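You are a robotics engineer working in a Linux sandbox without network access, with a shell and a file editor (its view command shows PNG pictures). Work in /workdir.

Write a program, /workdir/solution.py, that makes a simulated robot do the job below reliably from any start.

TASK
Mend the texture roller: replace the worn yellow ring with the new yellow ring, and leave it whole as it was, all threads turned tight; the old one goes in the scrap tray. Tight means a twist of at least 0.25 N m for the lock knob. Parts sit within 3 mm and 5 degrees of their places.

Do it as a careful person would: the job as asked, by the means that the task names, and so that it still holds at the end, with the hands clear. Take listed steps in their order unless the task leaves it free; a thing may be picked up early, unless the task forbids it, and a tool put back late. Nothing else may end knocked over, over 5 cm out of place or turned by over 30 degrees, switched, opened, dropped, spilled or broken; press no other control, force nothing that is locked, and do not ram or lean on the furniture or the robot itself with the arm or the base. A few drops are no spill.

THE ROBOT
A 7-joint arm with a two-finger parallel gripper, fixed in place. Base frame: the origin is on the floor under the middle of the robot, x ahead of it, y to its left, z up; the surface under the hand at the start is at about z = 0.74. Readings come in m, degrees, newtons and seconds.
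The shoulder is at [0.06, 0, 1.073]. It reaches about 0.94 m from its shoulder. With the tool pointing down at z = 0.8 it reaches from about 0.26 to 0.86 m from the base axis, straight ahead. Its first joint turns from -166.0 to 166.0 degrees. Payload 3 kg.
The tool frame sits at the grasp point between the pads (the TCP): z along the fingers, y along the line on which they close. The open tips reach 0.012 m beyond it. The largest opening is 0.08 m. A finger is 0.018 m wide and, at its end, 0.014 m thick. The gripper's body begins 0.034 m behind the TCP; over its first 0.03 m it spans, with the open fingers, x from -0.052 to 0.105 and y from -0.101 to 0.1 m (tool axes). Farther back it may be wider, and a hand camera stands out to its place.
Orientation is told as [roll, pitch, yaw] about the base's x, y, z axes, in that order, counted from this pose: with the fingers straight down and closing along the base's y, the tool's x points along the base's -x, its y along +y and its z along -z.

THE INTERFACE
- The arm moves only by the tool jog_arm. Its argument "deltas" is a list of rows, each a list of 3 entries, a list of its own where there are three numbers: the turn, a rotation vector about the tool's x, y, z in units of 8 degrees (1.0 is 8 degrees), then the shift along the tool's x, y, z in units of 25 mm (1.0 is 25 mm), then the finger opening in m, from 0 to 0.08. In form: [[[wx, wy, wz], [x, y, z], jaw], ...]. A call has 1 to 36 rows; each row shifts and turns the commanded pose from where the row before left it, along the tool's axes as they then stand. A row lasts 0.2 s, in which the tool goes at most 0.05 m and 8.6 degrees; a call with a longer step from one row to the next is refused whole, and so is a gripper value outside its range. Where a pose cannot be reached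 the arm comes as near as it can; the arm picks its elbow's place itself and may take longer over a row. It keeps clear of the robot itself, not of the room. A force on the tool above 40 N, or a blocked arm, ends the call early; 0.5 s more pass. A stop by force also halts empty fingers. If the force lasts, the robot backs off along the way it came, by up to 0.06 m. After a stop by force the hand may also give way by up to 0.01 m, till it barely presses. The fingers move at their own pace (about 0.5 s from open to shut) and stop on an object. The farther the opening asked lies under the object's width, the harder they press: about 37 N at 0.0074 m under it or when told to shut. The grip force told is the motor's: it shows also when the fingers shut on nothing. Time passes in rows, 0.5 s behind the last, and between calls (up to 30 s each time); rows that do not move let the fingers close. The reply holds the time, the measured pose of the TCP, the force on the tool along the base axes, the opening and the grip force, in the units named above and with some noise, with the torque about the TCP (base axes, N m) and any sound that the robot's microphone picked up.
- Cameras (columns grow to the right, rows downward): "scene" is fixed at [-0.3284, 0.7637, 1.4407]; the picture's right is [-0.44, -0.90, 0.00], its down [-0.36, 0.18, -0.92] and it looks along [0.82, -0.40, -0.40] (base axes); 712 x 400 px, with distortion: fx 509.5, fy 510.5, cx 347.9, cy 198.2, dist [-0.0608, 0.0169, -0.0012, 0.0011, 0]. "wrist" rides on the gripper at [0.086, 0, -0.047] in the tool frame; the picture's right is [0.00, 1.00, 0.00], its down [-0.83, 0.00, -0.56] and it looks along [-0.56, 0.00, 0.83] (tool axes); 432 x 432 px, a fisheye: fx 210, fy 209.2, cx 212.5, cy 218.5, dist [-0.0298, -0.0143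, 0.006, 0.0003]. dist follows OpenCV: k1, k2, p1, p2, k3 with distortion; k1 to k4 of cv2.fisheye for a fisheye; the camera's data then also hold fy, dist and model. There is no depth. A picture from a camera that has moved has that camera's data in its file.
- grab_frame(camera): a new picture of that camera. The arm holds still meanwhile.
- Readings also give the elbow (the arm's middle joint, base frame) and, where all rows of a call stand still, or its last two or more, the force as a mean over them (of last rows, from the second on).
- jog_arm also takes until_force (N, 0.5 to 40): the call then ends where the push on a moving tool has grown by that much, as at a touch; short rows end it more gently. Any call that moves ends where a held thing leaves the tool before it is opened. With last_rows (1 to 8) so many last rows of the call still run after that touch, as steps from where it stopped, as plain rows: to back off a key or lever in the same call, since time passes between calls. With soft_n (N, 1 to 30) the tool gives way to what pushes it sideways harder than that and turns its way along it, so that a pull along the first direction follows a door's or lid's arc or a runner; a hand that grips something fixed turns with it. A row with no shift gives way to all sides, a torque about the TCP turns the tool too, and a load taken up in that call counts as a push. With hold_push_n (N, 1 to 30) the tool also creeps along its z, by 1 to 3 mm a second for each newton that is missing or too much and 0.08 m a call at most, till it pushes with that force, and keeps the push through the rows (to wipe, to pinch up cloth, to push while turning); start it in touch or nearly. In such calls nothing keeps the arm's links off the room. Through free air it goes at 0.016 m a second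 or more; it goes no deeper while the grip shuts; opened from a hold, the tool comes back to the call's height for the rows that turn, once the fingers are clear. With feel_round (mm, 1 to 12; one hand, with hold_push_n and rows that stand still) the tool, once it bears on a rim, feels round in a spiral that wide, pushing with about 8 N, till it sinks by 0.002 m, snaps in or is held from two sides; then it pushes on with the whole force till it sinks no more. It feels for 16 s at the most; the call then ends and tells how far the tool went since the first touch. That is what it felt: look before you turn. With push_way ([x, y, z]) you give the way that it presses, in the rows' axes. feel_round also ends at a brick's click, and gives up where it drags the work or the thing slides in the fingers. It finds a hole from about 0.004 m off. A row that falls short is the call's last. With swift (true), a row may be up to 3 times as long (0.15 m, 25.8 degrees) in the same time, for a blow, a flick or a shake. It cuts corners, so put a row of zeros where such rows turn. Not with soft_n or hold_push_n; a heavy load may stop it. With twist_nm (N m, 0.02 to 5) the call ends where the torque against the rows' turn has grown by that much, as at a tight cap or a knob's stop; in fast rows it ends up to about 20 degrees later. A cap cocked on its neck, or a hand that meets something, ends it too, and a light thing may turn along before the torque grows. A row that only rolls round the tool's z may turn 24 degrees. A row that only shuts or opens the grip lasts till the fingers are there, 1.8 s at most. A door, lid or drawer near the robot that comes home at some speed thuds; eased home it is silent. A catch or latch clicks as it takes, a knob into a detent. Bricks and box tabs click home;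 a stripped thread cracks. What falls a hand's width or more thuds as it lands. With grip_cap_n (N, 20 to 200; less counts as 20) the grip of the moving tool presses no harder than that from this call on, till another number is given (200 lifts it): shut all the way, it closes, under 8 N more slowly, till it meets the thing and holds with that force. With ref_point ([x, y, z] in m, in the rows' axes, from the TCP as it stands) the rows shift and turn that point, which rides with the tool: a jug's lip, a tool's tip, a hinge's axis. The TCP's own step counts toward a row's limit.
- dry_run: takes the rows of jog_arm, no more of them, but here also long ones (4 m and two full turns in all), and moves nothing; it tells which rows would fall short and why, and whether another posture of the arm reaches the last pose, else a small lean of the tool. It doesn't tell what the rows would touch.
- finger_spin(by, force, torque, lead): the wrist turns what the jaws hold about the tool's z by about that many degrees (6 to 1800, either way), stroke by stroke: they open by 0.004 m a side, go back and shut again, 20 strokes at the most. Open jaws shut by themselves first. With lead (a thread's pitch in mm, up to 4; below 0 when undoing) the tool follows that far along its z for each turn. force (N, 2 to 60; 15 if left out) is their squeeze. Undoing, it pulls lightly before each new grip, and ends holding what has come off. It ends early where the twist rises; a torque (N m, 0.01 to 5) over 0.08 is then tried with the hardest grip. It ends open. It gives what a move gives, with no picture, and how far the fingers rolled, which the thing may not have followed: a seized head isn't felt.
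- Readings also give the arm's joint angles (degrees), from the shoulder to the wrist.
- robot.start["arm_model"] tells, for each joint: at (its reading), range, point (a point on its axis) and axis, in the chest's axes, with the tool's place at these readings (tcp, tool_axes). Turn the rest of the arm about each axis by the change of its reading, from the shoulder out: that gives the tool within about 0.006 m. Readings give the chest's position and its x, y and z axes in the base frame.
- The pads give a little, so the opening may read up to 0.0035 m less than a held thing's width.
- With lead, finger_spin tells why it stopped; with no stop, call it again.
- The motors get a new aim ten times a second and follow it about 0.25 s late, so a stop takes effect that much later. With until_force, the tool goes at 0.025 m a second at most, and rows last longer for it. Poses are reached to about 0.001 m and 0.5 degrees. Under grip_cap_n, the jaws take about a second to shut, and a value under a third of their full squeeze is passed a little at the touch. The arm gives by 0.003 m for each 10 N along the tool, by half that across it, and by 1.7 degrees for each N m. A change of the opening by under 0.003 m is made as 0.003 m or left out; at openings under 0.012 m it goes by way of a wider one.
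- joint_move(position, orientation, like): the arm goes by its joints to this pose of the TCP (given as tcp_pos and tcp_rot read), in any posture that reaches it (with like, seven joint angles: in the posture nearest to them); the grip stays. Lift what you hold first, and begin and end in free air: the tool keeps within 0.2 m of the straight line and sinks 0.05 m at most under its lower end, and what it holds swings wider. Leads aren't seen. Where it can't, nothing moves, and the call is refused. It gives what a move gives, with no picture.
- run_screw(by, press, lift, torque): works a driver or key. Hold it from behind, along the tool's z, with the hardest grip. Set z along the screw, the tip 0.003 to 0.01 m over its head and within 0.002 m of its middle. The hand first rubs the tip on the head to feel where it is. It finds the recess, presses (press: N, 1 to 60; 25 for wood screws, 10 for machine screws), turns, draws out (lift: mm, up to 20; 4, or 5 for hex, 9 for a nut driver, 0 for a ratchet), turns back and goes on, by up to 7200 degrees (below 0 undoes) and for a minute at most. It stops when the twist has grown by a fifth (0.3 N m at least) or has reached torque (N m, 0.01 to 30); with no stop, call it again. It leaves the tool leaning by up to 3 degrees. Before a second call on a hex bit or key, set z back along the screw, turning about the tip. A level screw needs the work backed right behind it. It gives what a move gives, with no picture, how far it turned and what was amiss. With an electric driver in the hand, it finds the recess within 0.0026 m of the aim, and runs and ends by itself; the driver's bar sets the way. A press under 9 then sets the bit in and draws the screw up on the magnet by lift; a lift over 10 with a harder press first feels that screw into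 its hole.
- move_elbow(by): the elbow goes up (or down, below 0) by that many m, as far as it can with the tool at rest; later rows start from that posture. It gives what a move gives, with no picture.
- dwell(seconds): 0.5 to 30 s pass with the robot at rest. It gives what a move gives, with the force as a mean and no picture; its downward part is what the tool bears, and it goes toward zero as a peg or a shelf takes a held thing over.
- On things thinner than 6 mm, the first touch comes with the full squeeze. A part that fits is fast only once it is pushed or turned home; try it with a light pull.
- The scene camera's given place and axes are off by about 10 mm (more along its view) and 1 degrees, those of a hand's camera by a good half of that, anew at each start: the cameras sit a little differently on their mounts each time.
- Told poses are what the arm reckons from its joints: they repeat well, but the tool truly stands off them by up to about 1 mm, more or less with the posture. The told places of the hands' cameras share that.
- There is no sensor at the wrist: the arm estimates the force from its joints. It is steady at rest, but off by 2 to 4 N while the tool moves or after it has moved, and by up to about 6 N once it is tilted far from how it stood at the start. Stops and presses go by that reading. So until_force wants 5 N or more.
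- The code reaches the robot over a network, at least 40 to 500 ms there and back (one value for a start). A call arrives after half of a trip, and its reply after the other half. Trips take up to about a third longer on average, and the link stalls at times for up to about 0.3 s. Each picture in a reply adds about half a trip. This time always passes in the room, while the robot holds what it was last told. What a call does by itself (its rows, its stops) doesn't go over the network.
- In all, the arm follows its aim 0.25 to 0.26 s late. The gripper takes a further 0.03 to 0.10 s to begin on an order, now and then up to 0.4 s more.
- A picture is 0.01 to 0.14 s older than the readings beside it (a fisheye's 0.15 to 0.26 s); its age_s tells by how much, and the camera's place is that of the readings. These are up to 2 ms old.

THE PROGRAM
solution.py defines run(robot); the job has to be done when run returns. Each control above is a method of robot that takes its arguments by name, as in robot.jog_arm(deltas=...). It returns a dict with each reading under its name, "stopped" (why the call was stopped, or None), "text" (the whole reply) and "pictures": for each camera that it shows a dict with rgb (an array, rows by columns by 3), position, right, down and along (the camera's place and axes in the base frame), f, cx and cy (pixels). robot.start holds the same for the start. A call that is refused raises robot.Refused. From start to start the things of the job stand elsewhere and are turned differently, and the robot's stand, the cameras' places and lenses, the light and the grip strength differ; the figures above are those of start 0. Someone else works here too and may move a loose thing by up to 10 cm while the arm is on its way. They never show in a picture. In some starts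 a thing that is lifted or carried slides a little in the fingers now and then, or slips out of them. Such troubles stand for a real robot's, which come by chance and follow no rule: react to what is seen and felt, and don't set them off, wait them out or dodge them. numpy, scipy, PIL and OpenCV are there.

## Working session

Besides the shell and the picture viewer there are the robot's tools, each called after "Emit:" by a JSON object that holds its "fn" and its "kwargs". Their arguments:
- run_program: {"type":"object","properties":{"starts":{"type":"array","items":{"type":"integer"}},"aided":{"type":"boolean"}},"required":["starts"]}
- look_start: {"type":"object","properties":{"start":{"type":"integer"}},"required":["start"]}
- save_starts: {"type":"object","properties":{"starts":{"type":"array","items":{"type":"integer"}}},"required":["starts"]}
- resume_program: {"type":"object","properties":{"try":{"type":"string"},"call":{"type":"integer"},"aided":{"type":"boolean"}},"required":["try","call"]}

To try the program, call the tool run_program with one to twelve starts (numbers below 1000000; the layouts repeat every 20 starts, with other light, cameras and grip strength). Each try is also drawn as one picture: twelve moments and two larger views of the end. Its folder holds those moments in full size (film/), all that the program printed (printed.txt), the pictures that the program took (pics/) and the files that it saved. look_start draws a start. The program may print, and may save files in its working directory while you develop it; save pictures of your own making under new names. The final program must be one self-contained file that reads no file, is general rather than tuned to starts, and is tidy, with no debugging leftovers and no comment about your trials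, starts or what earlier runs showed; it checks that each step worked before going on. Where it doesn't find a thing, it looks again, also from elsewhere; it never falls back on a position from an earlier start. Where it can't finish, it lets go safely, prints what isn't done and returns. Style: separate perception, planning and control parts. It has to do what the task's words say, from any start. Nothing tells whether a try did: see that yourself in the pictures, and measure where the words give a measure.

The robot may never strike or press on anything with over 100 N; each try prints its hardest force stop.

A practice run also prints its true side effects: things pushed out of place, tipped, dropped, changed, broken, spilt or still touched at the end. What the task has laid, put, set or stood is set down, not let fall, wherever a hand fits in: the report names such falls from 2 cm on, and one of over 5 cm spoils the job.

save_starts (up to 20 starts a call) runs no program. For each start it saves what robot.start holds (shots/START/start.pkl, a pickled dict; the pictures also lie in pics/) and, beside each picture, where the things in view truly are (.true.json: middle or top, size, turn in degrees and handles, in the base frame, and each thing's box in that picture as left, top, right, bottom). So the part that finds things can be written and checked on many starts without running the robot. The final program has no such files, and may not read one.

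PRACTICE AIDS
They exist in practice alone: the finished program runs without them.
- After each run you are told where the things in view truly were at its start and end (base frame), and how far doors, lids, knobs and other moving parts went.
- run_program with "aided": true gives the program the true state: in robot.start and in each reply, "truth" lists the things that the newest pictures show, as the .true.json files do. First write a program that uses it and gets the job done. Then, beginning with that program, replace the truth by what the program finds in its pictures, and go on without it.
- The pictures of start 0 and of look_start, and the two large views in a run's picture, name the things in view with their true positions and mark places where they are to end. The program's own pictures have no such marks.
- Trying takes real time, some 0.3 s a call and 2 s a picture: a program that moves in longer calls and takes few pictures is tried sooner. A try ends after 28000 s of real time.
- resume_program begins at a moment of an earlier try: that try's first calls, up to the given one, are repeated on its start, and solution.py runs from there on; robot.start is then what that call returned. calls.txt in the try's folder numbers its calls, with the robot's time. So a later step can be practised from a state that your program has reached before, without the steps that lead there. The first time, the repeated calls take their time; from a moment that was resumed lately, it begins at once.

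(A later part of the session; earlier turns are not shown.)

```bash
cd /workdir && wc -l src/*.py && cat src/a_head.py src/b_view.py
```

```text
  186 src/a_head.py
  157 src/b_view.py
  108 src/c_calib.py
  404 src/d_find.py
  262 src/e_plan.py
  143 src/f_choose.py
  130 src/g_arm.py
  501 src/h_job.py
 1891 total
"""Mend the texture roller: swap its worn yellow ring for the new one.

The knob is spun off, the parts over the worn ring are laid on the table, the worn ring goes
into the scrap tray, and the roller is built up again round the new ring and turned tight.

The file has three parts: perception (what the pictures show), planning (which postures and
ways are free) and control (the moves, each with its check). Units: m, degrees, N.
"""
from collections import Counter
from contextlib import suppress
from copy import copy
from dataclasses import dataclass
from functools import partial
from itertools import combinations, islice, product

import cv2
import numpy as np
from scipy.optimize import least_squares
from scipy.spatial.transform import Rotation

# ======================================================================================
# The things of the job
# ======================================================================================

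TABLE = 0.74                    # height of the table top
UP = np.array([0.0, 0.0, 1.0])


@dataclass(frozen=True)
class Kind:
    """A sort of part: a disc with a bore.

    A ribbed or lobed rim shows at its mean radius, `rim`. The lowest `hub` of the height is
    only half as wide as the rest; a part without a hub is the same both ways up.
    """
    colour: str
    radius: float
    rim: float
    bore: float
    height: float
    lobes: int = 0
    hub: float = 0.0

    def clearance(self, axis):
        """How high the middle stands over what the part rests on, its bore along an axis."""
        sine, cosine, half = np.hypot(axis[..., 0], axis[..., 1]), axis[..., 2], self.height / 2
        return np.max([self.radius * sine - half * cosine,
                       self.radius * sine + (half - self.hub) * cosine,
                       self.radius / 2 * sine + half * cosine], 0)

    def upward(self, axis):
        return axis if self.hub or axis[2] >= 0 else -axis


RED = Kind('red', 0.0275, 0.0269, 0.0083, 0.020)
GREEN = Kind('green', 0.0275, 0.0268, 0.0083, 0.020)
YELLOW = Kind('yellow', 0.0275, 0.0265, 0.0083, 0.020)
WORN = Kind('yellow', 0.0275, 0.0271, 0.0083, 0.020)
SPACER = Kind('pale', 0.020, 0.020, 0.0083, 0.009)
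FLANGE = Kind('metal', 0.024, 0.024, 0.0053, 0.010)
KNOB = Kind('black', 0.020, 0.0193, 0.0049, 0.020, lobes=7, hub=0.006)
HUES = ('red', 'green', 'yellow')

# The roller from the bottom up, as its card shows it; heights count from the table.
BUILD = (('lower red ring', RED), ('lowest spacer', SPACER), ('worn yellow ring', WORN),
         ('middle spacer', SPACER), ('green ring', GREEN), ('top spacer', SPACER),
         ('upper red ring', RED), ('end flange', FLANGE), ('lock knob', KNOB))
SEATS = 0.026 + np.cumsum([0] + [kind.height for _, kind in BUILD])
PLATE_HALF, LUGS_HALF, PLATE_HEIGHT = (0.0485, 0.0388), (0.07, 0.012), 0.013
SHAFT_RADIUS, SHAFT_TOP = 0.008, 0.132
STUD_FACE, STUD_TOP = 0.0044, 0.155
PITCH_MM = 1.5
TIGHT_NM = 0.25
TRAY_HALF, TRAY_HEIGHT, TRAY_FLOOR = 0.06, 0.034, 0.004
CARD_WIDTH, CARD_HEIGHT = 0.42, 0.297


class Trouble(Exception):
    """A step did not work."""


# ======================================================================================
# Geometry
# ======================================================================================

def unit(v):
    v = np.asarray(v, float)
    return v / np.maximum(np.linalg.norm(v, axis=-1, keepdims=True), 1e-12)


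def wrap(angle):
    return (np.asarray(angle) + 180) % 360 - 180


def level(heading):
    """The level unit vector that points toward a heading."""
    a = np.radians(heading)
    return np.stack([np.cos(a), np.sin(a), np.zeros_like(a)], -1)


def heading_of(v):
    return np.degrees(np.arctan2(v[..., 1], v[..., 0]))


def at_height(point, z):
    return np.array([point[0], point[1], z])


def apart(a, b):
    """Distance as seen from above."""
    return np.linalg.norm(np.asarray(a)[..., :2] - np.asarray(b)[..., :2], axis=-1)


def hand_axes(heading, lean):
    """Tool axes with the fingers down and leant toward a heading, the camera on top."""
    ahead, lean = level(heading), np.radians(lean)[..., None]
    x = np.cos(lean) * ahead + np.sin(lean) * UP
    z = np.sin(lean) * ahead - np.cos(lean) * UP
    return np.stack([x, np.cross(z, x), z], -1)


def hand_heading(axes):
    return heading_of(axes[..., 1]) + 90


def axes_from_reading(rpy):
    return Rotation.from_euler('xyz', rpy, degrees=True).as_matrix() * [-1, 1, -1]


def reading_from_axes(axes):
    return Rotation.from_matrix(axes * [-1, 1, -1]).as_euler('xyz', degrees=True)


def turn_between(a, b):
    """Rotation vector (radians, base axes) that takes axes a to axes b."""
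    return Rotation.from_matrix(b @ np.swapaxes(a, -1, -2)).as_rotvec()


def angle_of(turn):
    return np.degrees(np.linalg.norm(turn))


def straight_ways(poses, step, turn):
    """Poses along the straight ways through some poses, without the first."""
    way = []
    for (p, axes), (p_end, axes_end) in zip(poses, poses[1:]):
        spin = turn_between(axes, axes_end)
        count = np.ceil(max(np.linalg.norm(p_end - p) / step, angle_of(spin) / turn) - 1e-3)
        way += [(p + s * (p_end - p), Rotation.from_rotvec(s * spin).as_matrix() @ axes)
                for s in np.arange(1, count + 1) / max(count, 1)]
    return way or poses[-1:]


def first(things):
    return next(iter(things), None)


@dataclass
class Post:
    """An upright round obstacle that stands on the table."""
    centre: np.ndarray
    radius: float
    top: float

    def distance(self, points):
        return np.hypot(np.maximum(apart(points, self.centre) - self.radius, 0),
                        np.maximum(points[..., 2] - self.top, 0))


@dataclass
class Block:
    """A box-shaped obstacle."""
    centre: np.ndarray
    axes: np.ndarray
    half: np.ndarray

    @classmethod
    def standing(cls, foot, heading, half, height):
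        """A box that stands on a place, its first side along a heading."""
        axes = np.stack([level(heading), level(heading + 90), UP], 1)
        return cls(foot + height / 2 * UP, axes, np.array([*half, height / 2]))

    def distance(self, points):
        outside = np.abs((points - self.centre) @ self.axes) - self.half
        return np.linalg.norm(np.maximum(outside, 0), axis=-1)


# ======================================================================================
# Perception
# ======================================================================================

class View:
    """A picture with its camera; for the hand camera also the tool's pose and the opening."""

    def __init__(self, picture, on_tool=None, opening=None):
        self.replace_picture(picture['rgb'])
        self.told = (np.array(picture['position'], float), Rotation.from_matrix(
            np.stack([picture[k] for k in ('right', 'down', 'along')], 1)).as_matrix())
        self.focal = np.array([picture['f'], picture.get('fy', picture['f'])])
        self.middle = np.array([picture['cx'], picture['cy']])
        self.dist = np.r_[picture.get('dist', []), np.zeros(5)][:5]
        self.fisheye = picture.get('model') == 'fisheye'
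        self.origin, self.axes = self.told
        if on_tool is not None:
            axes = self.axes @ on_tool[1].T
            self.tool = (self.origin - axes @ on_tool[0], axes)
        self.opening = opening

    def replace_picture(self, rgb):
        self.rgb = np.ascontiguousarray(rgb, np.float32)
        self.clear = np.ones(self.rgb.shape[:2], np.float32)
        self._edges = {}

    def correct(self, mount):
        """Apply the error of the camera's mount: a shift and a turn in its own axes."""
        origin, axes = self.told
        self.origin = origin + axes @ mount[:3]
        self.axes = axes @ Rotation.from_rotvec(mount[3:]).as_matrix()

    def mask_hand(self):
        """Mark the pixels that show the hand itself or lie outside the lens's circle."""
        clear = np.zeros(self.rgb.shape[:2], np.uint8)
        cv2.circle(clear, tuple(int(c) for c in self.middle), int(1.02 * self.focal[0]), 1, -1)
        p, axes = self.tool
        blocks = [[(x, side * (self.opening / 2 + y), z) for x in (-.01, .01) for y, z in outline]
                  for side in (-1, 1)
                  for outline in (((0, .009), (.012, .009), (.014, -.007), (0, -.007)),
                                  ((.008, -.007), (.015, -.007), (.029, -.03), (.018, -.034)))]
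        blocks += [[(x, y + dy, z) for x, z in ((0.02, -0.033), (-0.02, -0.033), (0.03, -0.09))
                    for dy in (0, 0.021)] for y in np.arange(-0.105, 0.1, 0.021)]
        for block in blocks:
            corners = self.project(p + np.array(block) @ axes.T)
            cv2.fillConvexPoly(clear, cv2.convexHull(np.int32(np.round(corners))), 0)
        self.clear = cv2.erode(clear, np.ones((5, 5), np.uint8)).astype(np.float32)
        self._edges = {}

    def project(self, points):
        x, y, z = np.moveaxis((points - self.origin) @ self.axes, -1, 0)
        k = self.dist
        if self.fisheye:
            r = np.maximum(np.hypot(x, y), 1e-9)
            scale = self._bent(np.minimum(np.arctan2(r, z), 1.6)) / r
            u, v = x * scale, y * scale
        else:
            a, b = (np.clip(c / np.maximum(z, 1e-6), -2, 2) for c in (x, y))
            r2 = a * a + b * b
            scale = 1 + r2 * (k[0] + r2 * (k[1] + r2 * k[4]))
            u = a * scale + 2 * k[2] * a * b + k[3] * (r2 + 2 * a * a)
            v = b * scale + k[2] * (r2 + 2 * b * b) + 2 * k[3] * a * b
        return np.stack([u, v], -1) * self.focal + self.middle

    def _bent(self, angle):
        k, a2 = self.dist, angle * angle
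        return angle * (1 + a2 * (k[0] + a2 * (k[1] + a2 * (k[2] + a2 * k[3]))))

    def rays(self, pixels):
        """Unit directions, in base axes, in which pixels of the hand camera look."""
        flat = (pixels - self.middle) / self.focal
        bent = np.linalg.norm(flat, axis=-1, keepdims=True)
        angle = bent.copy()
        for _ in range(8):
            angle += bent - self._bent(angle)
        return np.concatenate([unit(flat) * np.sin(angle), np.cos(angle)], -1) @ self.axes.T

    def sample(self, points):
        """Colours at a 2-D array of places in the room, and whether each place is in sight."""
        where = self.project(points).astype(np.float32)
        return (cv2.remap(self.rgb, where, None, cv2.INTER_CUBIC),
                cv2.remap(self.clear, where, None, cv2.INTER_LINEAR) > 0.99)

    def edges(self, blur):
        """The picture's edges: their strength, 0 to 1, times cosine and sine of twice their angle."""
        if blur not in self._edges:
            smooth = cv2.GaussianBlur(self.rgb, (0, 0), 0.7)
            gx, gy = (cv2.Scharr(smooth, -1, dx, 1 - dx) / 32 for dx in (1, 0))
            twice = np.stack([(gy * gy - gx * gx).sum(-1), -2 * (gx * gy).sum(-1)], -1)
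            peak = cv2.dilate(np.linalg.norm(twice, axis=-1), np.ones((5, 5)))
            grain = 0.025 * cv2.blur(self.rgb.mean(-1), (9, 9)) + 1.5
            strength = twice * (self.clear / (peak + grain ** 2))[..., None]
            self._edges[blur] = np.dstack([cv2.GaussianBlur(strength, (0, 0), blur), self.clear])
        return self._edges[blur]

    def support(self, points, tangents, weights, blur):
        """How much of each outline (a row of points) shows as edges, from 0 to about 0.8."""
        where = self.project(points)
        u, v = np.moveaxis(unit(self.project(points + 1e-4 * tangents) - where), -1, 0)
        found = cv2.remap(self.edges(blur), where.astype(np.float32), None, cv2.INTER_LINEAR)
        along = found[..., 0] * (u * u - v * v) + found[..., 1] * 2 * u * v
        return (weights * along).sum(-1) / np.maximum((weights * found[..., 2]).sum(-1),
                                                      0.7 * weights.sum(-1))


def climb(score, guess, spread, blurs=(2.0, 2.0, 1.0, 1.0, 1.0, 0.5, 0.5, 0.5, 0.5, 0.5)):
    """The numbers near a guess for which score(rows, blur) is highest, and that score."""
    random = np.random.default_rng(1)
    best, spread = np.array(guess, float), np.array(spread, float)
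    for blur in blurs:
        rows = best + spread * random.standard_normal((80 * np.count_nonzero(spread), len(best)))
        elite = rows[np.argsort(-score(rows, blur))[:len(rows) // 12]]
        best, spread = elite.mean(0), 0.35 * spread + 0.9 * elite.std(0)
    return best, float(score(best[None], 0.5)[0])


def level_grid(centre, half, step):
    """A square of level places round a centre: rows run along y, columns along x."""
    ticks = np.arange(-round(half / step), round(half / step) + 1) * step
    x, y = np.meshgrid(ticks, ticks)
    return np.stack([x, y, np.zeros_like(x)], -1) + centre


def likeness(rgb, colour):
    """How strongly colours show a hue, from 0 to 1, whatever their brightness."""
    r, g, b = np.moveaxis(rgb, -1, 0)
    lead = {'red': r - 1.35 * np.maximum(g, b),
            'green': g - 1.15 * np.maximum(r, 0.9 * b),
            'yellow': np.minimum(r, 1.25 * g) - 1.3 * b - 2 * np.maximum(g - r, 0)
                      - 2 * np.maximum(r - 1.5 * g, 0)}[colour]
    return np.clip(3.5 * lead / (np.abs(rgb).max(-1) + 12), 0, 1)


def roller_match(view, places):
    """How well the roller's coloured rings would fit the picture at each place on the table."""
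    toward = unit((view.origin - places) * [1, 1, 0])
    across = np.cross(toward, UP)
    shares = []
    for (_, kind), seat in zip(BUILD, SEATS):
        if kind.colour in HUES:
            share = 0
            for side, rise in ((-0.6, 0.5), (0.6, 0.5), (0, 0.25), (0, 0.75)):
                rgb, seen = view.sample(places + (seat + rise * kind.height) * UP + kind.radius * (
                    side * across + np.sqrt(1 - side * side) * toward))
                share = share + likeness(rgb, kind.colour) * seen / 4
            shares.append(share)
    return np.prod(np.array(shares) + 0.02, 0) ** (1 / len(shares))


def find_roller(view, centre, half, step):
    """The roller's foot within a square of the table, or None."""
    places = level_grid(at_height(centre, TABLE), half, step)
    match = cv2.GaussianBlur(roller_match(view, places).astype(np.float32), (0, 0), 0.004 / step)
    best = np.unravel_index(np.argmax(match), match.shape)
    return places[best] if match[best] > 0.4 else None
```

```bash
cd /workdir && cat src/c_calib.py
```

```text
def landmarks(view):
    """Pixels and descriptors of the spots that stand out in a picture."""
    grey = np.log(view.rgb.mean(-1) + 10)
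    grey = np.uint8(128 + 110 * np.tanh((grey - cv2.GaussianBlur(grey, (0, 0), 12)) / 0.35))
    mask = cv2.erode(np.uint8(view.clear), np.ones((7, 7), np.uint8))
    spots, marks = cv2.SIFT_create(1500, 3, 0.015).detectAndCompute(grey, mask)
    if len(spots) < 2:
        raise Trouble('the hand camera shows nothing')
    return np.array([s.pt for s in spots]) - 0.25, np.sqrt(marks / marks.sum(1, keepdims=True))


def triangulate(a, b, pixels_a, pixels_b):
    """Where the rays of two views meet, by how many pixels they miss, and how far off that is."""
    rays_a, rays_b, base = a.rays(pixels_a), b.rays(pixels_b), b.origin - a.origin
    normal = np.cross(rays_a, rays_b)
    square = (normal * normal).sum(-1) + 1e-12
    far_a, far_b = ((np.cross(base, rays) * normal).sum(-1) / square for rays in (rays_b, rays_a))
    miss = a.focal[0] * (normal @ base) / np.sqrt(square) / np.hypot(far_a, far_b)
    return a.origin + far_a[:, None] * rays_a, miss, np.minimum(far_a, far_b)


def match_views(views):
    """For each pair of views, the pixels that show the same spots."""
    found, pairs = [landmarks(view) for view in views], []
    for (a, (spots_a, marks_a)), (b, (spots_b, marks_b)) in combinations(zip(views, found), 2):
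        unlike = 1 - marks_a @ marks_b.T
        best, (least, second) = unlike.argmin(1), np.sort(unlike, 1)[:, :2].T
        sure = (unlike.argmin(0)[best] == np.arange(len(best))) & (least < 0.7 * second)
        pixels_a, pixels_b = spots_a[sure], spots_b[best[sure]]
        _, miss, far = triangulate(a, b, pixels_a, pixels_b)
        good = (np.abs(miss) < 9) & (far > 0.05) & (far < 0.8) & (apart(pixels_a, pixels_b) > 3)
        pairs.append((a, b, pixels_a[good], pixels_b[good]))
    return pairs


def fingertip_shift(views, mount):
    """How far the open fingertips show from where a mount puts them (camera axes), or None."""
    view = copy(views[-1])
    view.correct(mount)
    view.replace_picture(np.mean([each.rgb for each in views], 0))
    inner, outer = view.opening / 2 + 0.001, view.opening / 2 + 0.009
    corners = np.array([(.0094, inner, .0086), (.0094, outer, .0086), (.0094, outer, -.0055),
                        (-.0094, outer, -.0055), (-.0094, inner, -.0055)])
    lines = [(a * [1, side, 1], b * [1, side, 1]) for side in (-1, 1)
             for a, b in zip(corners, corners[1:])]
    p, axes = view.tool
    points = p + np.vstack([np.linspace(a, b, 10)[1:-1] for a, b in lines]) @ axes.T
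    tangents = np.repeat([unit(b - a) for a, b in lines], 8, 0) @ axes.T

    def score(rows, blur):
        return view.support(points + (rows @ view.told[1].T)[:, None], tangents,
                            np.ones(len(points)), blur)

    shift, support = climb(score, np.zeros(3), [0.002] * 3)
    return shift if support > 0.5 else None


def calibrate(views):
    """The error of the hand camera's mount, and the places of the spots seen in several views.

    The spots give the camera's turn; the fingertips, close by, pin down its place.
    """
    pairs = match_views(views)
    if sum(len(pair[2]) for pair in pairs) < 100:
        raise Trouble('the hand camera sees too little to be calibrated')

    def misses(mount):
        for view in views:
            view.correct(mount)
        return np.concatenate([triangulate(*pair)[1] for pair in pairs])

    def adjust(mount_of, guess):
        for scale in (2.0, 0.4):
            guess = least_squares(lambda x: misses(mount_of(x)), guess, loss='cauchy',
                                  f_scale=scale, x_scale=0.003).x
        return mount_of(guess)

    mount = adjust(lambda x: x, np.zeros(6))
    shift = fingertip_shift(views, mount)
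    if shift is not None:
        tips = (views[0].tool[0] - views[0].told[0]) @ views[0].told[1]
        seen = Rotation.from_rotvec(mount[3:]).inv().apply(tips + shift - mount[:3])
        mount = adjust(lambda x: np.r_[tips - Rotation.from_rotvec(x).apply(seen), x], mount[3:])
    sure = np.abs(misses(mount)) < 0.8
    return mount, np.vstack([triangulate(*pair)[0] for pair in pairs])[sure]


def find_card(spots, roller):
    """The box round the standing card that most of the raised spots lie on, or None."""
    spots = spots[(spots[:, 2] > TABLE + 0.02) & (apart(spots, roller) > 0.08)]
    if len(spots) < 30:
        return None
    trios = spots[np.random.default_rng(2).integers(len(spots), size=(400, 3))]
    normals = unit(np.cross(trios[:, 1] - trios[:, 0], trios[:, 2] - trios[:, 0]))
    near = np.abs(spots @ normals.T - (trios[:, 0] * normals).sum(1)) < 0.005
    on = spots[near[:, np.argmax(near.sum(0) * (np.abs(normals).sum(1) > 0.5))]]
    normal = np.linalg.svd(on - on.mean(0), full_matrices=False)[2][2]
    if len(on) < 20 or abs(normal[2]) > 0.8:
        return None
    along = unit(np.cross(UP, normal))
    axes = np.stack([along, np.cross(normal, along), normal], 1)
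    foot = on.mean(0) + axes[:, 1] * (TABLE - on[:, 2].mean()) / axes[2, 1]
    left, right = np.percentile((on - foot) @ along, [1, 99])
    half = max((right - left) / 2, CARD_WIDTH - (right - left) / 2) + 0.005
    return Block(foot + along * (left + right) / 2 + axes[:, 1] * CARD_HEIGHT / 2, axes,
                 np.array([half, CARD_HEIGHT / 2 + 0.01, 0.004]))
```

```bash
cd /workdir && cat src/d_find.py
```

```text
SURE, CERTAIN = 0.3, 0.4        # the support from which an outline counts as seen, and as proved
FLAT = 8.0                      # the tilt up to which a part counts as lying flat


@dataclass
class Pose:
    """Where a part is: its middle and the direction of its bore, toward its top."""
    centre: np.ndarray
    axis: np.ndarray

    @property
    def tilt(self):
        return np.degrees(np.arccos(np.clip(self.axis[2], -1, 1)))


def circle(axes, toward, count):
    """Radial and tangent directions round axes, beginning on the side of `toward`."""
    side = unit(np.cross(axes, toward + [1e-7, 2e-7, 0]))[:, None]
    front = np.cross(side, axes[:, None])
    angle = (np.arange(count)[:, None] + 0.5) * 2 * np.pi / count
    sine, cosine = np.sin(angle), np.cos(angle)
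    return cosine * front + sine * side, cosine * side - sine * front


def disc_support(view, kind, centres, axes, blur, count=48, lobe=None):
    """How well the outline of a part shows in a picture, for rows of poses.

    lobe gives for each pose the direction of one of the rim's lobes.
    """
    toward = view.origin - centres
    slant = (unit(toward) * axes).sum(-1, keepdims=True)
    facing = np.where(slant < 0, -axes, axes)
    radial, tangent = circle(facing, toward, count)
    rim, along = kind.rim * radial, tangent
    if lobe is not None:
        angle = kind.lobes * np.arctan2(-tangent @ lobe[..., None], radial @ lobe[..., None])
        rim = rim + 0.0014 * np.cos(angle) * radial
        along = tangent - 0.0014 * kind.lobes / kind.rim * np.sin(angle) * radial
    half = kind.height / 2
    end, near, far = ((centres + height * facing)[:, None] for height in (
        half, half - kind.hub * (slant < 0), kind.hub * (slant >= 0) - half))
    wall_shows = (radial * toward[:, None]).sum(-1) > kind.rim
    length = np.sqrt(1.001 - (tangent * unit(toward)[:, None]).sum(-1) ** 2)
    flanks = [count // 4, 3 * count // 4]
    lines = [(near + rim, along, length * np.where(wall_shows, 0.5, 1)),
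             (far + rim, along, length * wall_shows),
             (end + kind.bore * radial[:, ::2], tangent[:, ::2],
              length[:, ::2] * np.minimum(2 * np.abs(slant), 1)),
             ((near + far) / 2 + rim[:, flanks], np.stack([facing] * 2, 1),
              np.tile(1 - slant ** 2, 2) * count * half / (np.pi * kind.rim))]
    if kind.hub:
        lines.append((end + kind.radius / 2 * radial[:, ::2], tangent[:, ::2],
                      0.7 * length[:, ::2] * (slant < 0.2)))
    return view.support(*(np.concatenate(each, 1) for each in zip(*lines)), blur)


def fit_disc(views, kind, pose, shift, rise=0.0, tilt=0.0):
    """The pose near a given one that suits the pictures best, and its support."""
    sideways = circle(pose.axis[None], np.ones((1, 3)), 4)[0][0, :2]

    def axes_of(rows):
        return unit(pose.axis + rows[..., 3:5] @ sideways)

    def score(rows, blur):
        lobe = level(rows[:, 5])[:, :2] @ sideways if kind.lobes else None
        return np.mean([disc_support(view, kind, rows[:, :3], axes_of(rows), blur, lobe=lobe)
                        for view in views], 0)

    turns = np.arange(3) * 120 / kind.lobes if kind.lobes else [0]
    best, support = max((climb(score, np.r_[pose.centre, 0, 0, turn],
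                               [shift, shift, rise, tilt, tilt, 6 * (kind.lobes > 0)])
                         for turn in turns), key=lambda fit: fit[1])
    return Pose(best[:3], kind.upward(axes_of(best))), support


def colours_at(view, kind, pose):
    """The colours in sight on a part, and those round it."""
    toward = unit(view.origin - pose.centre)
    slant, radial = toward @ pose.axis, circle(pose.axis[None], toward[None], 24)[0]
    if abs(slant) > 0.5:
        radii = kind.bore + np.array([0.35, 0.65])[:, None, None] * (kind.rim - kind.bore)
        surface = np.sign(slant) * kind.height / 2 * pose.axis + radii * radial
    else:
        heights = np.linspace(-0.15, 0.3, 4)[:, None, None] * kind.height
        surface = heights * pose.axis + kind.rim * radial[:, np.arange(-4, 4)]
    halo = (kind.radius + 0.01) * circle(toward[None], np.ones((1, 3)), 24)[0]
    return [rgb[seen] for rgb, seen in (view.sample(pose.centre + at) for at in (surface, halo))]


def looks_like(view, kind, pose):
    """Whether the colours at a pose are those of a sort of part."""
    surface, around = colours_at(view, kind, pose)
    if len(surface) < 16 or len(around) < 6:
        return False
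    hues = {hue: likeness(surface, hue).mean() for hue in HUES}
    red, _, blue = np.median(surface, 0)
    if kind.colour in HUES:
        sheen = {YELLOW: blue < 0.34 * red, WORN: blue > 0.22 * red}.get(kind, True)
        return sheen and hues[kind.colour] > 0.4 and hues[kind.colour] == max(hues.values())
    brightness = np.median(surface.mean(-1)) / (np.median(around.mean(-1)) + 1)
    shade = {'black': brightness < 1.0, 'pale': brightness > 0.8}.get(kind.colour, True)
    return shade and max(hues.values()) < 0.3


def every_axis(kind, anyhow=True):
    """Directions, some 20 degrees apart, that the bore of a part may have: lying anyhow or flat."""
    axes = []
    for tilt in np.radians(np.arange(0, 181 if kind.hub else 91, 22.5 if anyhow else 180)):
        headings = np.linspace(0, 360, max(round(18 * np.sin(tilt)), 1), endpoint=False)
        axes.extend(np.sin(tilt) * level(headings) + np.cos(tilt) * UP)
    return axes


def busy_places(view, kind, centre, half):
    """The places in a square of the table where a picture shows edges, and the part's hue."""
    step = 0.0035
    places = level_grid(at_height(centre, TABLE), half, step)
    rgb, seen = view.sample(places + kind.height / 2 * UP)
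    shade = cv2.GaussianBlur(np.log(np.abs(rgb) + 15), (0, 0), 0.8)
    slope = np.hypot(*np.gradient(shade, axis=(0, 1))).max(-1)
    window = (int(2 * kind.radius / step) | 1,) * 2
    busy = seen & (cv2.blur(slope, window) > 0.022)
    if kind.colour in HUES:
        busy &= cv2.blur(likeness(rgb, kind.colour), window) > 0.08
    return places[busy]


def resting_guesses(views, kind, places, axes, count):
    """The likeliest poses of a part that rests on one of some places, along one of some axes."""
    guesses = []
    for axis in axes if len(places) else []:
        centres = places + kind.clearance(axis) * UP
        scores = np.mean([np.concatenate([
            disc_support(view, kind, some, np.tile(axis, (len(some), 1)), 1.5, 20)
            for some in np.array_split(centres, len(centres) // 2000 + 1)]) for view in views], 0)
        for _ in range(count // len(axes) + 1):
            best = np.argmax(scores)
            guesses.append((scores[best], Pose(centres[best], axis)))
            scores[apart(centres, centres[best]) < 0.02] = 0
    guesses.sort(key=lambda guess: -guess[0])
    return [pose for score, pose in guesses[:count] if score > 0.08]


def blend(expected, seen, eye):
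    """The likeliest middle of a held part, from where it was gripped and where it shows.

    A part slides mostly downward, and a picture tells least along the line of sight.
    """
    ray, slide = unit(seen - eye), np.diag([0.002, 0.002, 0.008]) ** 2
    blur = 0.0005 ** 2 * np.eye(3) + 0.004 ** 2 * np.outer(ray, ray)
    return expected + slide @ np.linalg.solve(slide + blur, seen - expected)


def find_stud(view, axis):
    """The spindle's place as the end of its stud shows it, if it does; else as it was given."""
    radial, tangent = circle(UP[None], np.ones((1, 3)), 32)

    def score(rows, blur):
        return view.support(rows[:, None] + STUD_FACE * radial, tangent, np.ones(32), blur)

    best, support = climb(score, at_height(axis, TABLE + STUD_TOP), [0.0012, 0.0012, 0])
    return at_height(best, TABLE) if support > 0.35 and apart(best, axis) < 0.004 else axis


def fit_rectangle(views, centre, half, shift):
    """The middle, heading and support of a level rectangle that shows near a place."""
    spans = np.linspace(-0.8, 0.8, 14)
    flat = np.array([(side * half[0], s * half[1]) for side in (-1, 1) for s in spans]
                    + [(s * half[0], side * half[1]) for side in (-1, 1) for s in spans])
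    runs = np.repeat([90, 0], len(flat) // 2)

    def score(rows, blur):
        turn = rows[:, 3:]
        rim = rows[:, None, :3] + flat[:, :1] * level(turn) + flat[:, 1:] * level(turn + 90)
        return np.mean([view.support(rim, level(turn + runs), np.ones(len(flat)), blur)
                        for view in views], 0)

    best, support = max((climb(score, np.r_[centre, turn], [shift, shift, 0, 8])
                         for turn in range(0, 90 if half[0] == half[1] else 180, 30)),
                        key=lambda fit: fit[1])
    return best[:3], best[3], support


def find_plate(views, axis):
    """The boxes round the roller's base plate and its lugs; a round one if it is not seen."""
    _, heading, support = fit_rectangle(views, axis + PLATE_HEIGHT * UP, PLATE_HALF, 0.0005)
    if support < 0.17:
        return [Post(axis, LUGS_HALF[0], TABLE + PLATE_HEIGHT)]
    return [Block.standing(axis, heading, np.add(half, 0.0015), PLATE_HEIGHT)
            for half in (PLATE_HALF, LUGS_HALF)]


@dataclass
class Tray:
    centre: np.ndarray
    heading: float

    def walls(self):
        return [Block.standing(self.centre + (TRAY_HALF - 0.002) * level(turn), turn,
                               (0.003, TRAY_HALF), TRAY_HEIGHT)
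                for turn in self.heading + np.arange(0, 360, 90)]

    def holds(self, pose):
        inside = np.abs(level(self.heading + np.array([0, 90])) @ (pose.centre - self.centre))
        return inside.max() < TRAY_HALF - 0.01


def find_tray(views, centre, half):
    """The red tray within a square round a place, or None."""
    step = 0.004
    places = level_grid(at_height(centre, TABLE + TRAY_HEIGHT / 2), half + TRAY_HALF, step)
    samples = [view.sample(places) for view in views]
    red = sum(likeness(rgb, 'red') * seen for rgb, seen in samples) / np.maximum(
        sum(seen for _, seen in samples), 1)
    cover = cv2.blur(np.float32(red), (int(1.9 * TRAY_HALF / step) | 1,) * 2)
    index = np.unravel_index(np.argmax(cover), cover.shape)
    if cover[index] < 0.4:
        return None
    middle, heading, support = fit_rectangle(
        views, at_height(places[index], TABLE + TRAY_HEIGHT), (TRAY_HALF, TRAY_HALF), 0.005)
    return Tray(at_height(middle, TABLE), heading) if support > 0.2 else None


def bare_table(views, centre, half):
    """Places round the roller, with the room that the bare table leaves round each.

    The table is the plain area that joins the roller's foot in most of the pictures.
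    """
    step = 0.004
    places = level_grid(at_height(centre, TABLE), half, step)
    near = np.abs(apart(places, centre) - 0.12) < 0.03
    votes, voters = np.zeros((2,) + near.shape)
    for view in views:
        rgb, seen = view.sample(places)
        shade = cv2.GaussianBlur(np.log(np.abs(rgb) + 15), (0, 0), 0.8)
        slope = np.hypot(*np.gradient(shade, axis=(0, 1))).max(-1)
        count, areas = cv2.connectedComponents(np.uint8(seen & (slope < 0.045)), connectivity=4)
        sizes = np.bincount(areas[near], minlength=count)
        votes += (areas > 0) & (sizes[areas] > 0.1 * near.sum())
        voters += seen
    covered = np.uint8((votes < 2) | (votes < 0.4 * voters))
    _, marks, sizes, _ = cv2.connectedComponentsWithStats(covered)
    bare = np.pad(np.uint8((marks == 0) | (sizes[marks, cv2.CC_STAT_AREA] < 8)), 1)
    return places, cv2.distanceTransform(bare, cv2.DIST_L2, 5)[1:-1, 1:-1] * step


@dataclass(eq=False)
class Part:
    """A part of the roller. Only a loose one has a pose, and that only while it is known."""
    name: str
    kind: Kind
    pose: Pose = None
    trace: np.ndarray = None    # where it went missing


class Bench:
    """What is known of the table and the things on it, kept up from the pictures."""

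    def __init__(self, views, spots, roller):
        over = [v for v in views if v.tool[1][2, 2] < -0.99 and apart(v.tool[0], roller) < 0.05]
        seats = level_grid(at_height(roller, TABLE + SEATS[-2]), 0.03, 0.002).reshape(-1, 3)
        fits = [fit_disc(over, KNOB, guess, 0.002, 0.001)
                for guess in resting_guesses(over, KNOB, seats, [UP], 2)]
        knob, support = max(fits, key=lambda fit: fit[1], default=(None, 0))
        if support < 0.25:
            raise Trouble('the lock knob is not to be seen on the roller')
        self.axis = at_height(knob.centre, TABLE)
        card = find_card(spots, self.axis)
        self.fixed = find_plate(views, self.axis) + ([] if card is None else [card])
        self.places, self.room = bare_table(views, self.axis, 0.4)
        self.tray = find_tray(views, self.axis, 0.5)
        self.stack = [Part(name, kind) for name, kind in BUILD]
        self.worn = next(part for part in self.stack if part.kind == WORN)
        self.new = Part('new yellow ring', YELLOW, trace=self.axis)
        self.wanted = [self.new if part is self.worn else part for part in self.stack]
        self.loose = [self.new]
        for view in views[::-1]:
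            if self.find_flat(view, self.new, self.axis, 0.4):
                break

    def seat(self, kind, index):
        """The pose of a part that sits on the spindle at a place in the stack."""
        return Pose(self.axis + (SEATS[index] + kind.height / 2) * UP, UP)

    def others(self, but):
        return [part for part in self.loose if part is not but and part.pose is not None]

    def obstacles(self, but=None):
        stack = [part for part in self.stack if part is not but]
        tops = {part.kind.radius: TABLE + top for part, top in zip(stack, SEATS[1:])}
        tops[SHAFT_RADIUS] = TABLE + STUD_TOP
        things = self.fixed + [Post(self.axis, radius, top) for radius, top in tops.items()]
        things += [Post(part.pose.centre, part.kind.radius,
                        part.pose.centre[2] + part.kind.clearance(-part.pose.axis))
                   for part in self.others(but)]
        return things + ([] if self.tray is None else self.tray.walls())

    def take_away(self, part):
        """Forget where a part was."""
        for group in (self.stack, self.loose):
            if part in group:
                group.remove(part)
        part.pose = None

    def reserve(self, spot):
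        """Keep a spot of the table from being chosen again."""
        self.room[apart(self.places, spot) < 0.015] = 0

    def lies_well(self, part):
        """Whether a loose part lies flat and upright on the table; the worn one also in the tray."""
        pose = part.pose
        return (pose.tilt < FLAT and pose.centre[2] < TABLE + part.kind.height / 2 + 0.007
                and (part is self.worn or not self.tray.holds(pose)))

    def in_sight(self, eye, points, but=None):
        """Which places can be seen from an eye well above them, with nothing known in the way."""
        toward = unit(eye - points)
        rays = np.linspace(points + 0.03 * toward, eye, 48)
        gaps = [thing.distance(rays).min(0) for thing in self.obstacles(but)]
        return (toward[..., 2] > 0.45) & (np.min(gaps, 0) > 0.003)

    def spot_part(self, view, part, centre, half, anyhow=False):
        """Poses, the likeliest first, at which a picture shows a part round a place.

        The part is taken to lie flat, or else anyhow. A missing one may also be on the spindle.
        """
        kind = part.kind
        places = busy_places(view, kind, centre, half)
        places = places[self.is_unclaimed(places + kind.height / 2 * UP, part)]
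        places = places[self.in_sight(view.origin, places + kind.height * UP, part)]
        guesses = resting_guesses([view], kind, places, every_axis(kind, anyhow), 8)
        if part.pose is None and apart(self.axis, centre) < half:
            guesses += [Pose(self.axis + (height + kind.height / 2) * UP, UP)
                        for height in np.arange(SEATS[len(self.stack)], STUD_TOP + 0.008, 0.009)]
        fits = [fit_disc([view], kind, guess, 0.002, 0.002 * anyhow, 0.1 * anyhow)
                for guess in guesses]
        fits.sort(key=lambda fit: 0.4 * apart(fit[0].centre, centre) - fit[1])
        return [pose for pose, support in fits if support > SURE and looks_like(view, kind, pose)
                and self.is_unclaimed(pose.centre, part)]

    def is_unclaimed(self, middles, part):
        """Which places for a part's middle are clear of the stack and the other known parts."""
        clear = (apart(middles, self.axis) > 0.025) | (middles[..., 2] > TABLE + SEATS[len(self.stack)])
        for other in self.others(part):
            clear = clear & (np.linalg.norm(middles - other.pose.centre, axis=-1) > 0.012)
        return clear

    def find_flat(self, view, part, centre, half):
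        """Search a square of the table for a part that lies flat; return whether it is there."""
        poses = self.spot_part(view, part, centre, half)
        if poses:
            part.pose = poses[0]
        return bool(poses)

    def pin_down(self, views, part, guess):
        """Measure a part, however it lies, in pictures from several sides; return if it is there."""
        kind = part.kind
        places = level_grid(at_height(guess.centre, TABLE), 0.021, 0.003).reshape(-1, 3)
        guesses = [guess] + resting_guesses(views, kind, places, every_axis(kind), 4)
        fits = [fit_disc(views, kind, each, 0.003, 0.004, 0.12) for each in guesses]
        pose, support = max(fits, key=lambda fit: fit[1])
        if kind.hub:
            fits.append(fit_disc(views, kind, Pose(pose.centre, -pose.axis), 0.002, 0.003, 0.1))
            pose, support = max(fits, key=lambda fit: fit[1])
        if (support < CERTAIN or 2 * sum(looks_like(view, kind, pose) for view in views) < len(views)
                or pose.centre[2] < TABLE + kind.clearance(pose.axis) - 0.006
                or not self.is_unclaimed(pose.centre, part)):
            return False
        if abs(pose.axis[2]) > np.cos(np.radians(FLAT)):
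            pose.axis = np.sign(pose.axis[2]) * UP
        lowest = TABLE + kind.clearance(pose.axis)
        if pose.centre[2] < lowest + 0.002:
            pose.centre[2] = lowest
        part.pose = pose
        return True

    def confirm(self, view, part):
        """Whether a picture shows a loose part where it is thought to be; if so, measure it anew."""
        pose, support = fit_disc([view], part.kind, part.pose, 0.002)
        if part.kind.hub and np.linalg.norm(view.origin - pose.centre) < 0.17:
            turned, better = fit_disc([view], part.kind, Pose(pose.centre, -pose.axis), 0.002)
            if better > support + 0.08:
                pose, support = turned, better
        if support < SURE or not looks_like(view, part.kind, pose):
            return False
        if unit(view.origin - pose.centre)[2] > 0.7:
            part.pose = pose
        return True

    def refresh(self, view, but=None):
        """Follow the loose things that somebody has moved."""
        for part in self.others(but):
            centre = part.pose.centre
            if (part.pose.tilt < FLAT and view.sample(centre[None, None])[1].all()
                    and self.in_sight(view.origin, centre, part) and not self.confirm(view, part)):
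                self.find_flat(view, part, centre, 0.13)

    def knob_is_home(self, views):
        """Whether pictures from several sides show the knob level and all the way down."""
        seat = self.seat(KNOB, len(BUILD) - 1)
        pose, support = fit_disc(views, KNOB, seat, 0.001, 0.003)
        return support > 0.2 and pose.centre[2] < seat.centre[2] + 0.003
```

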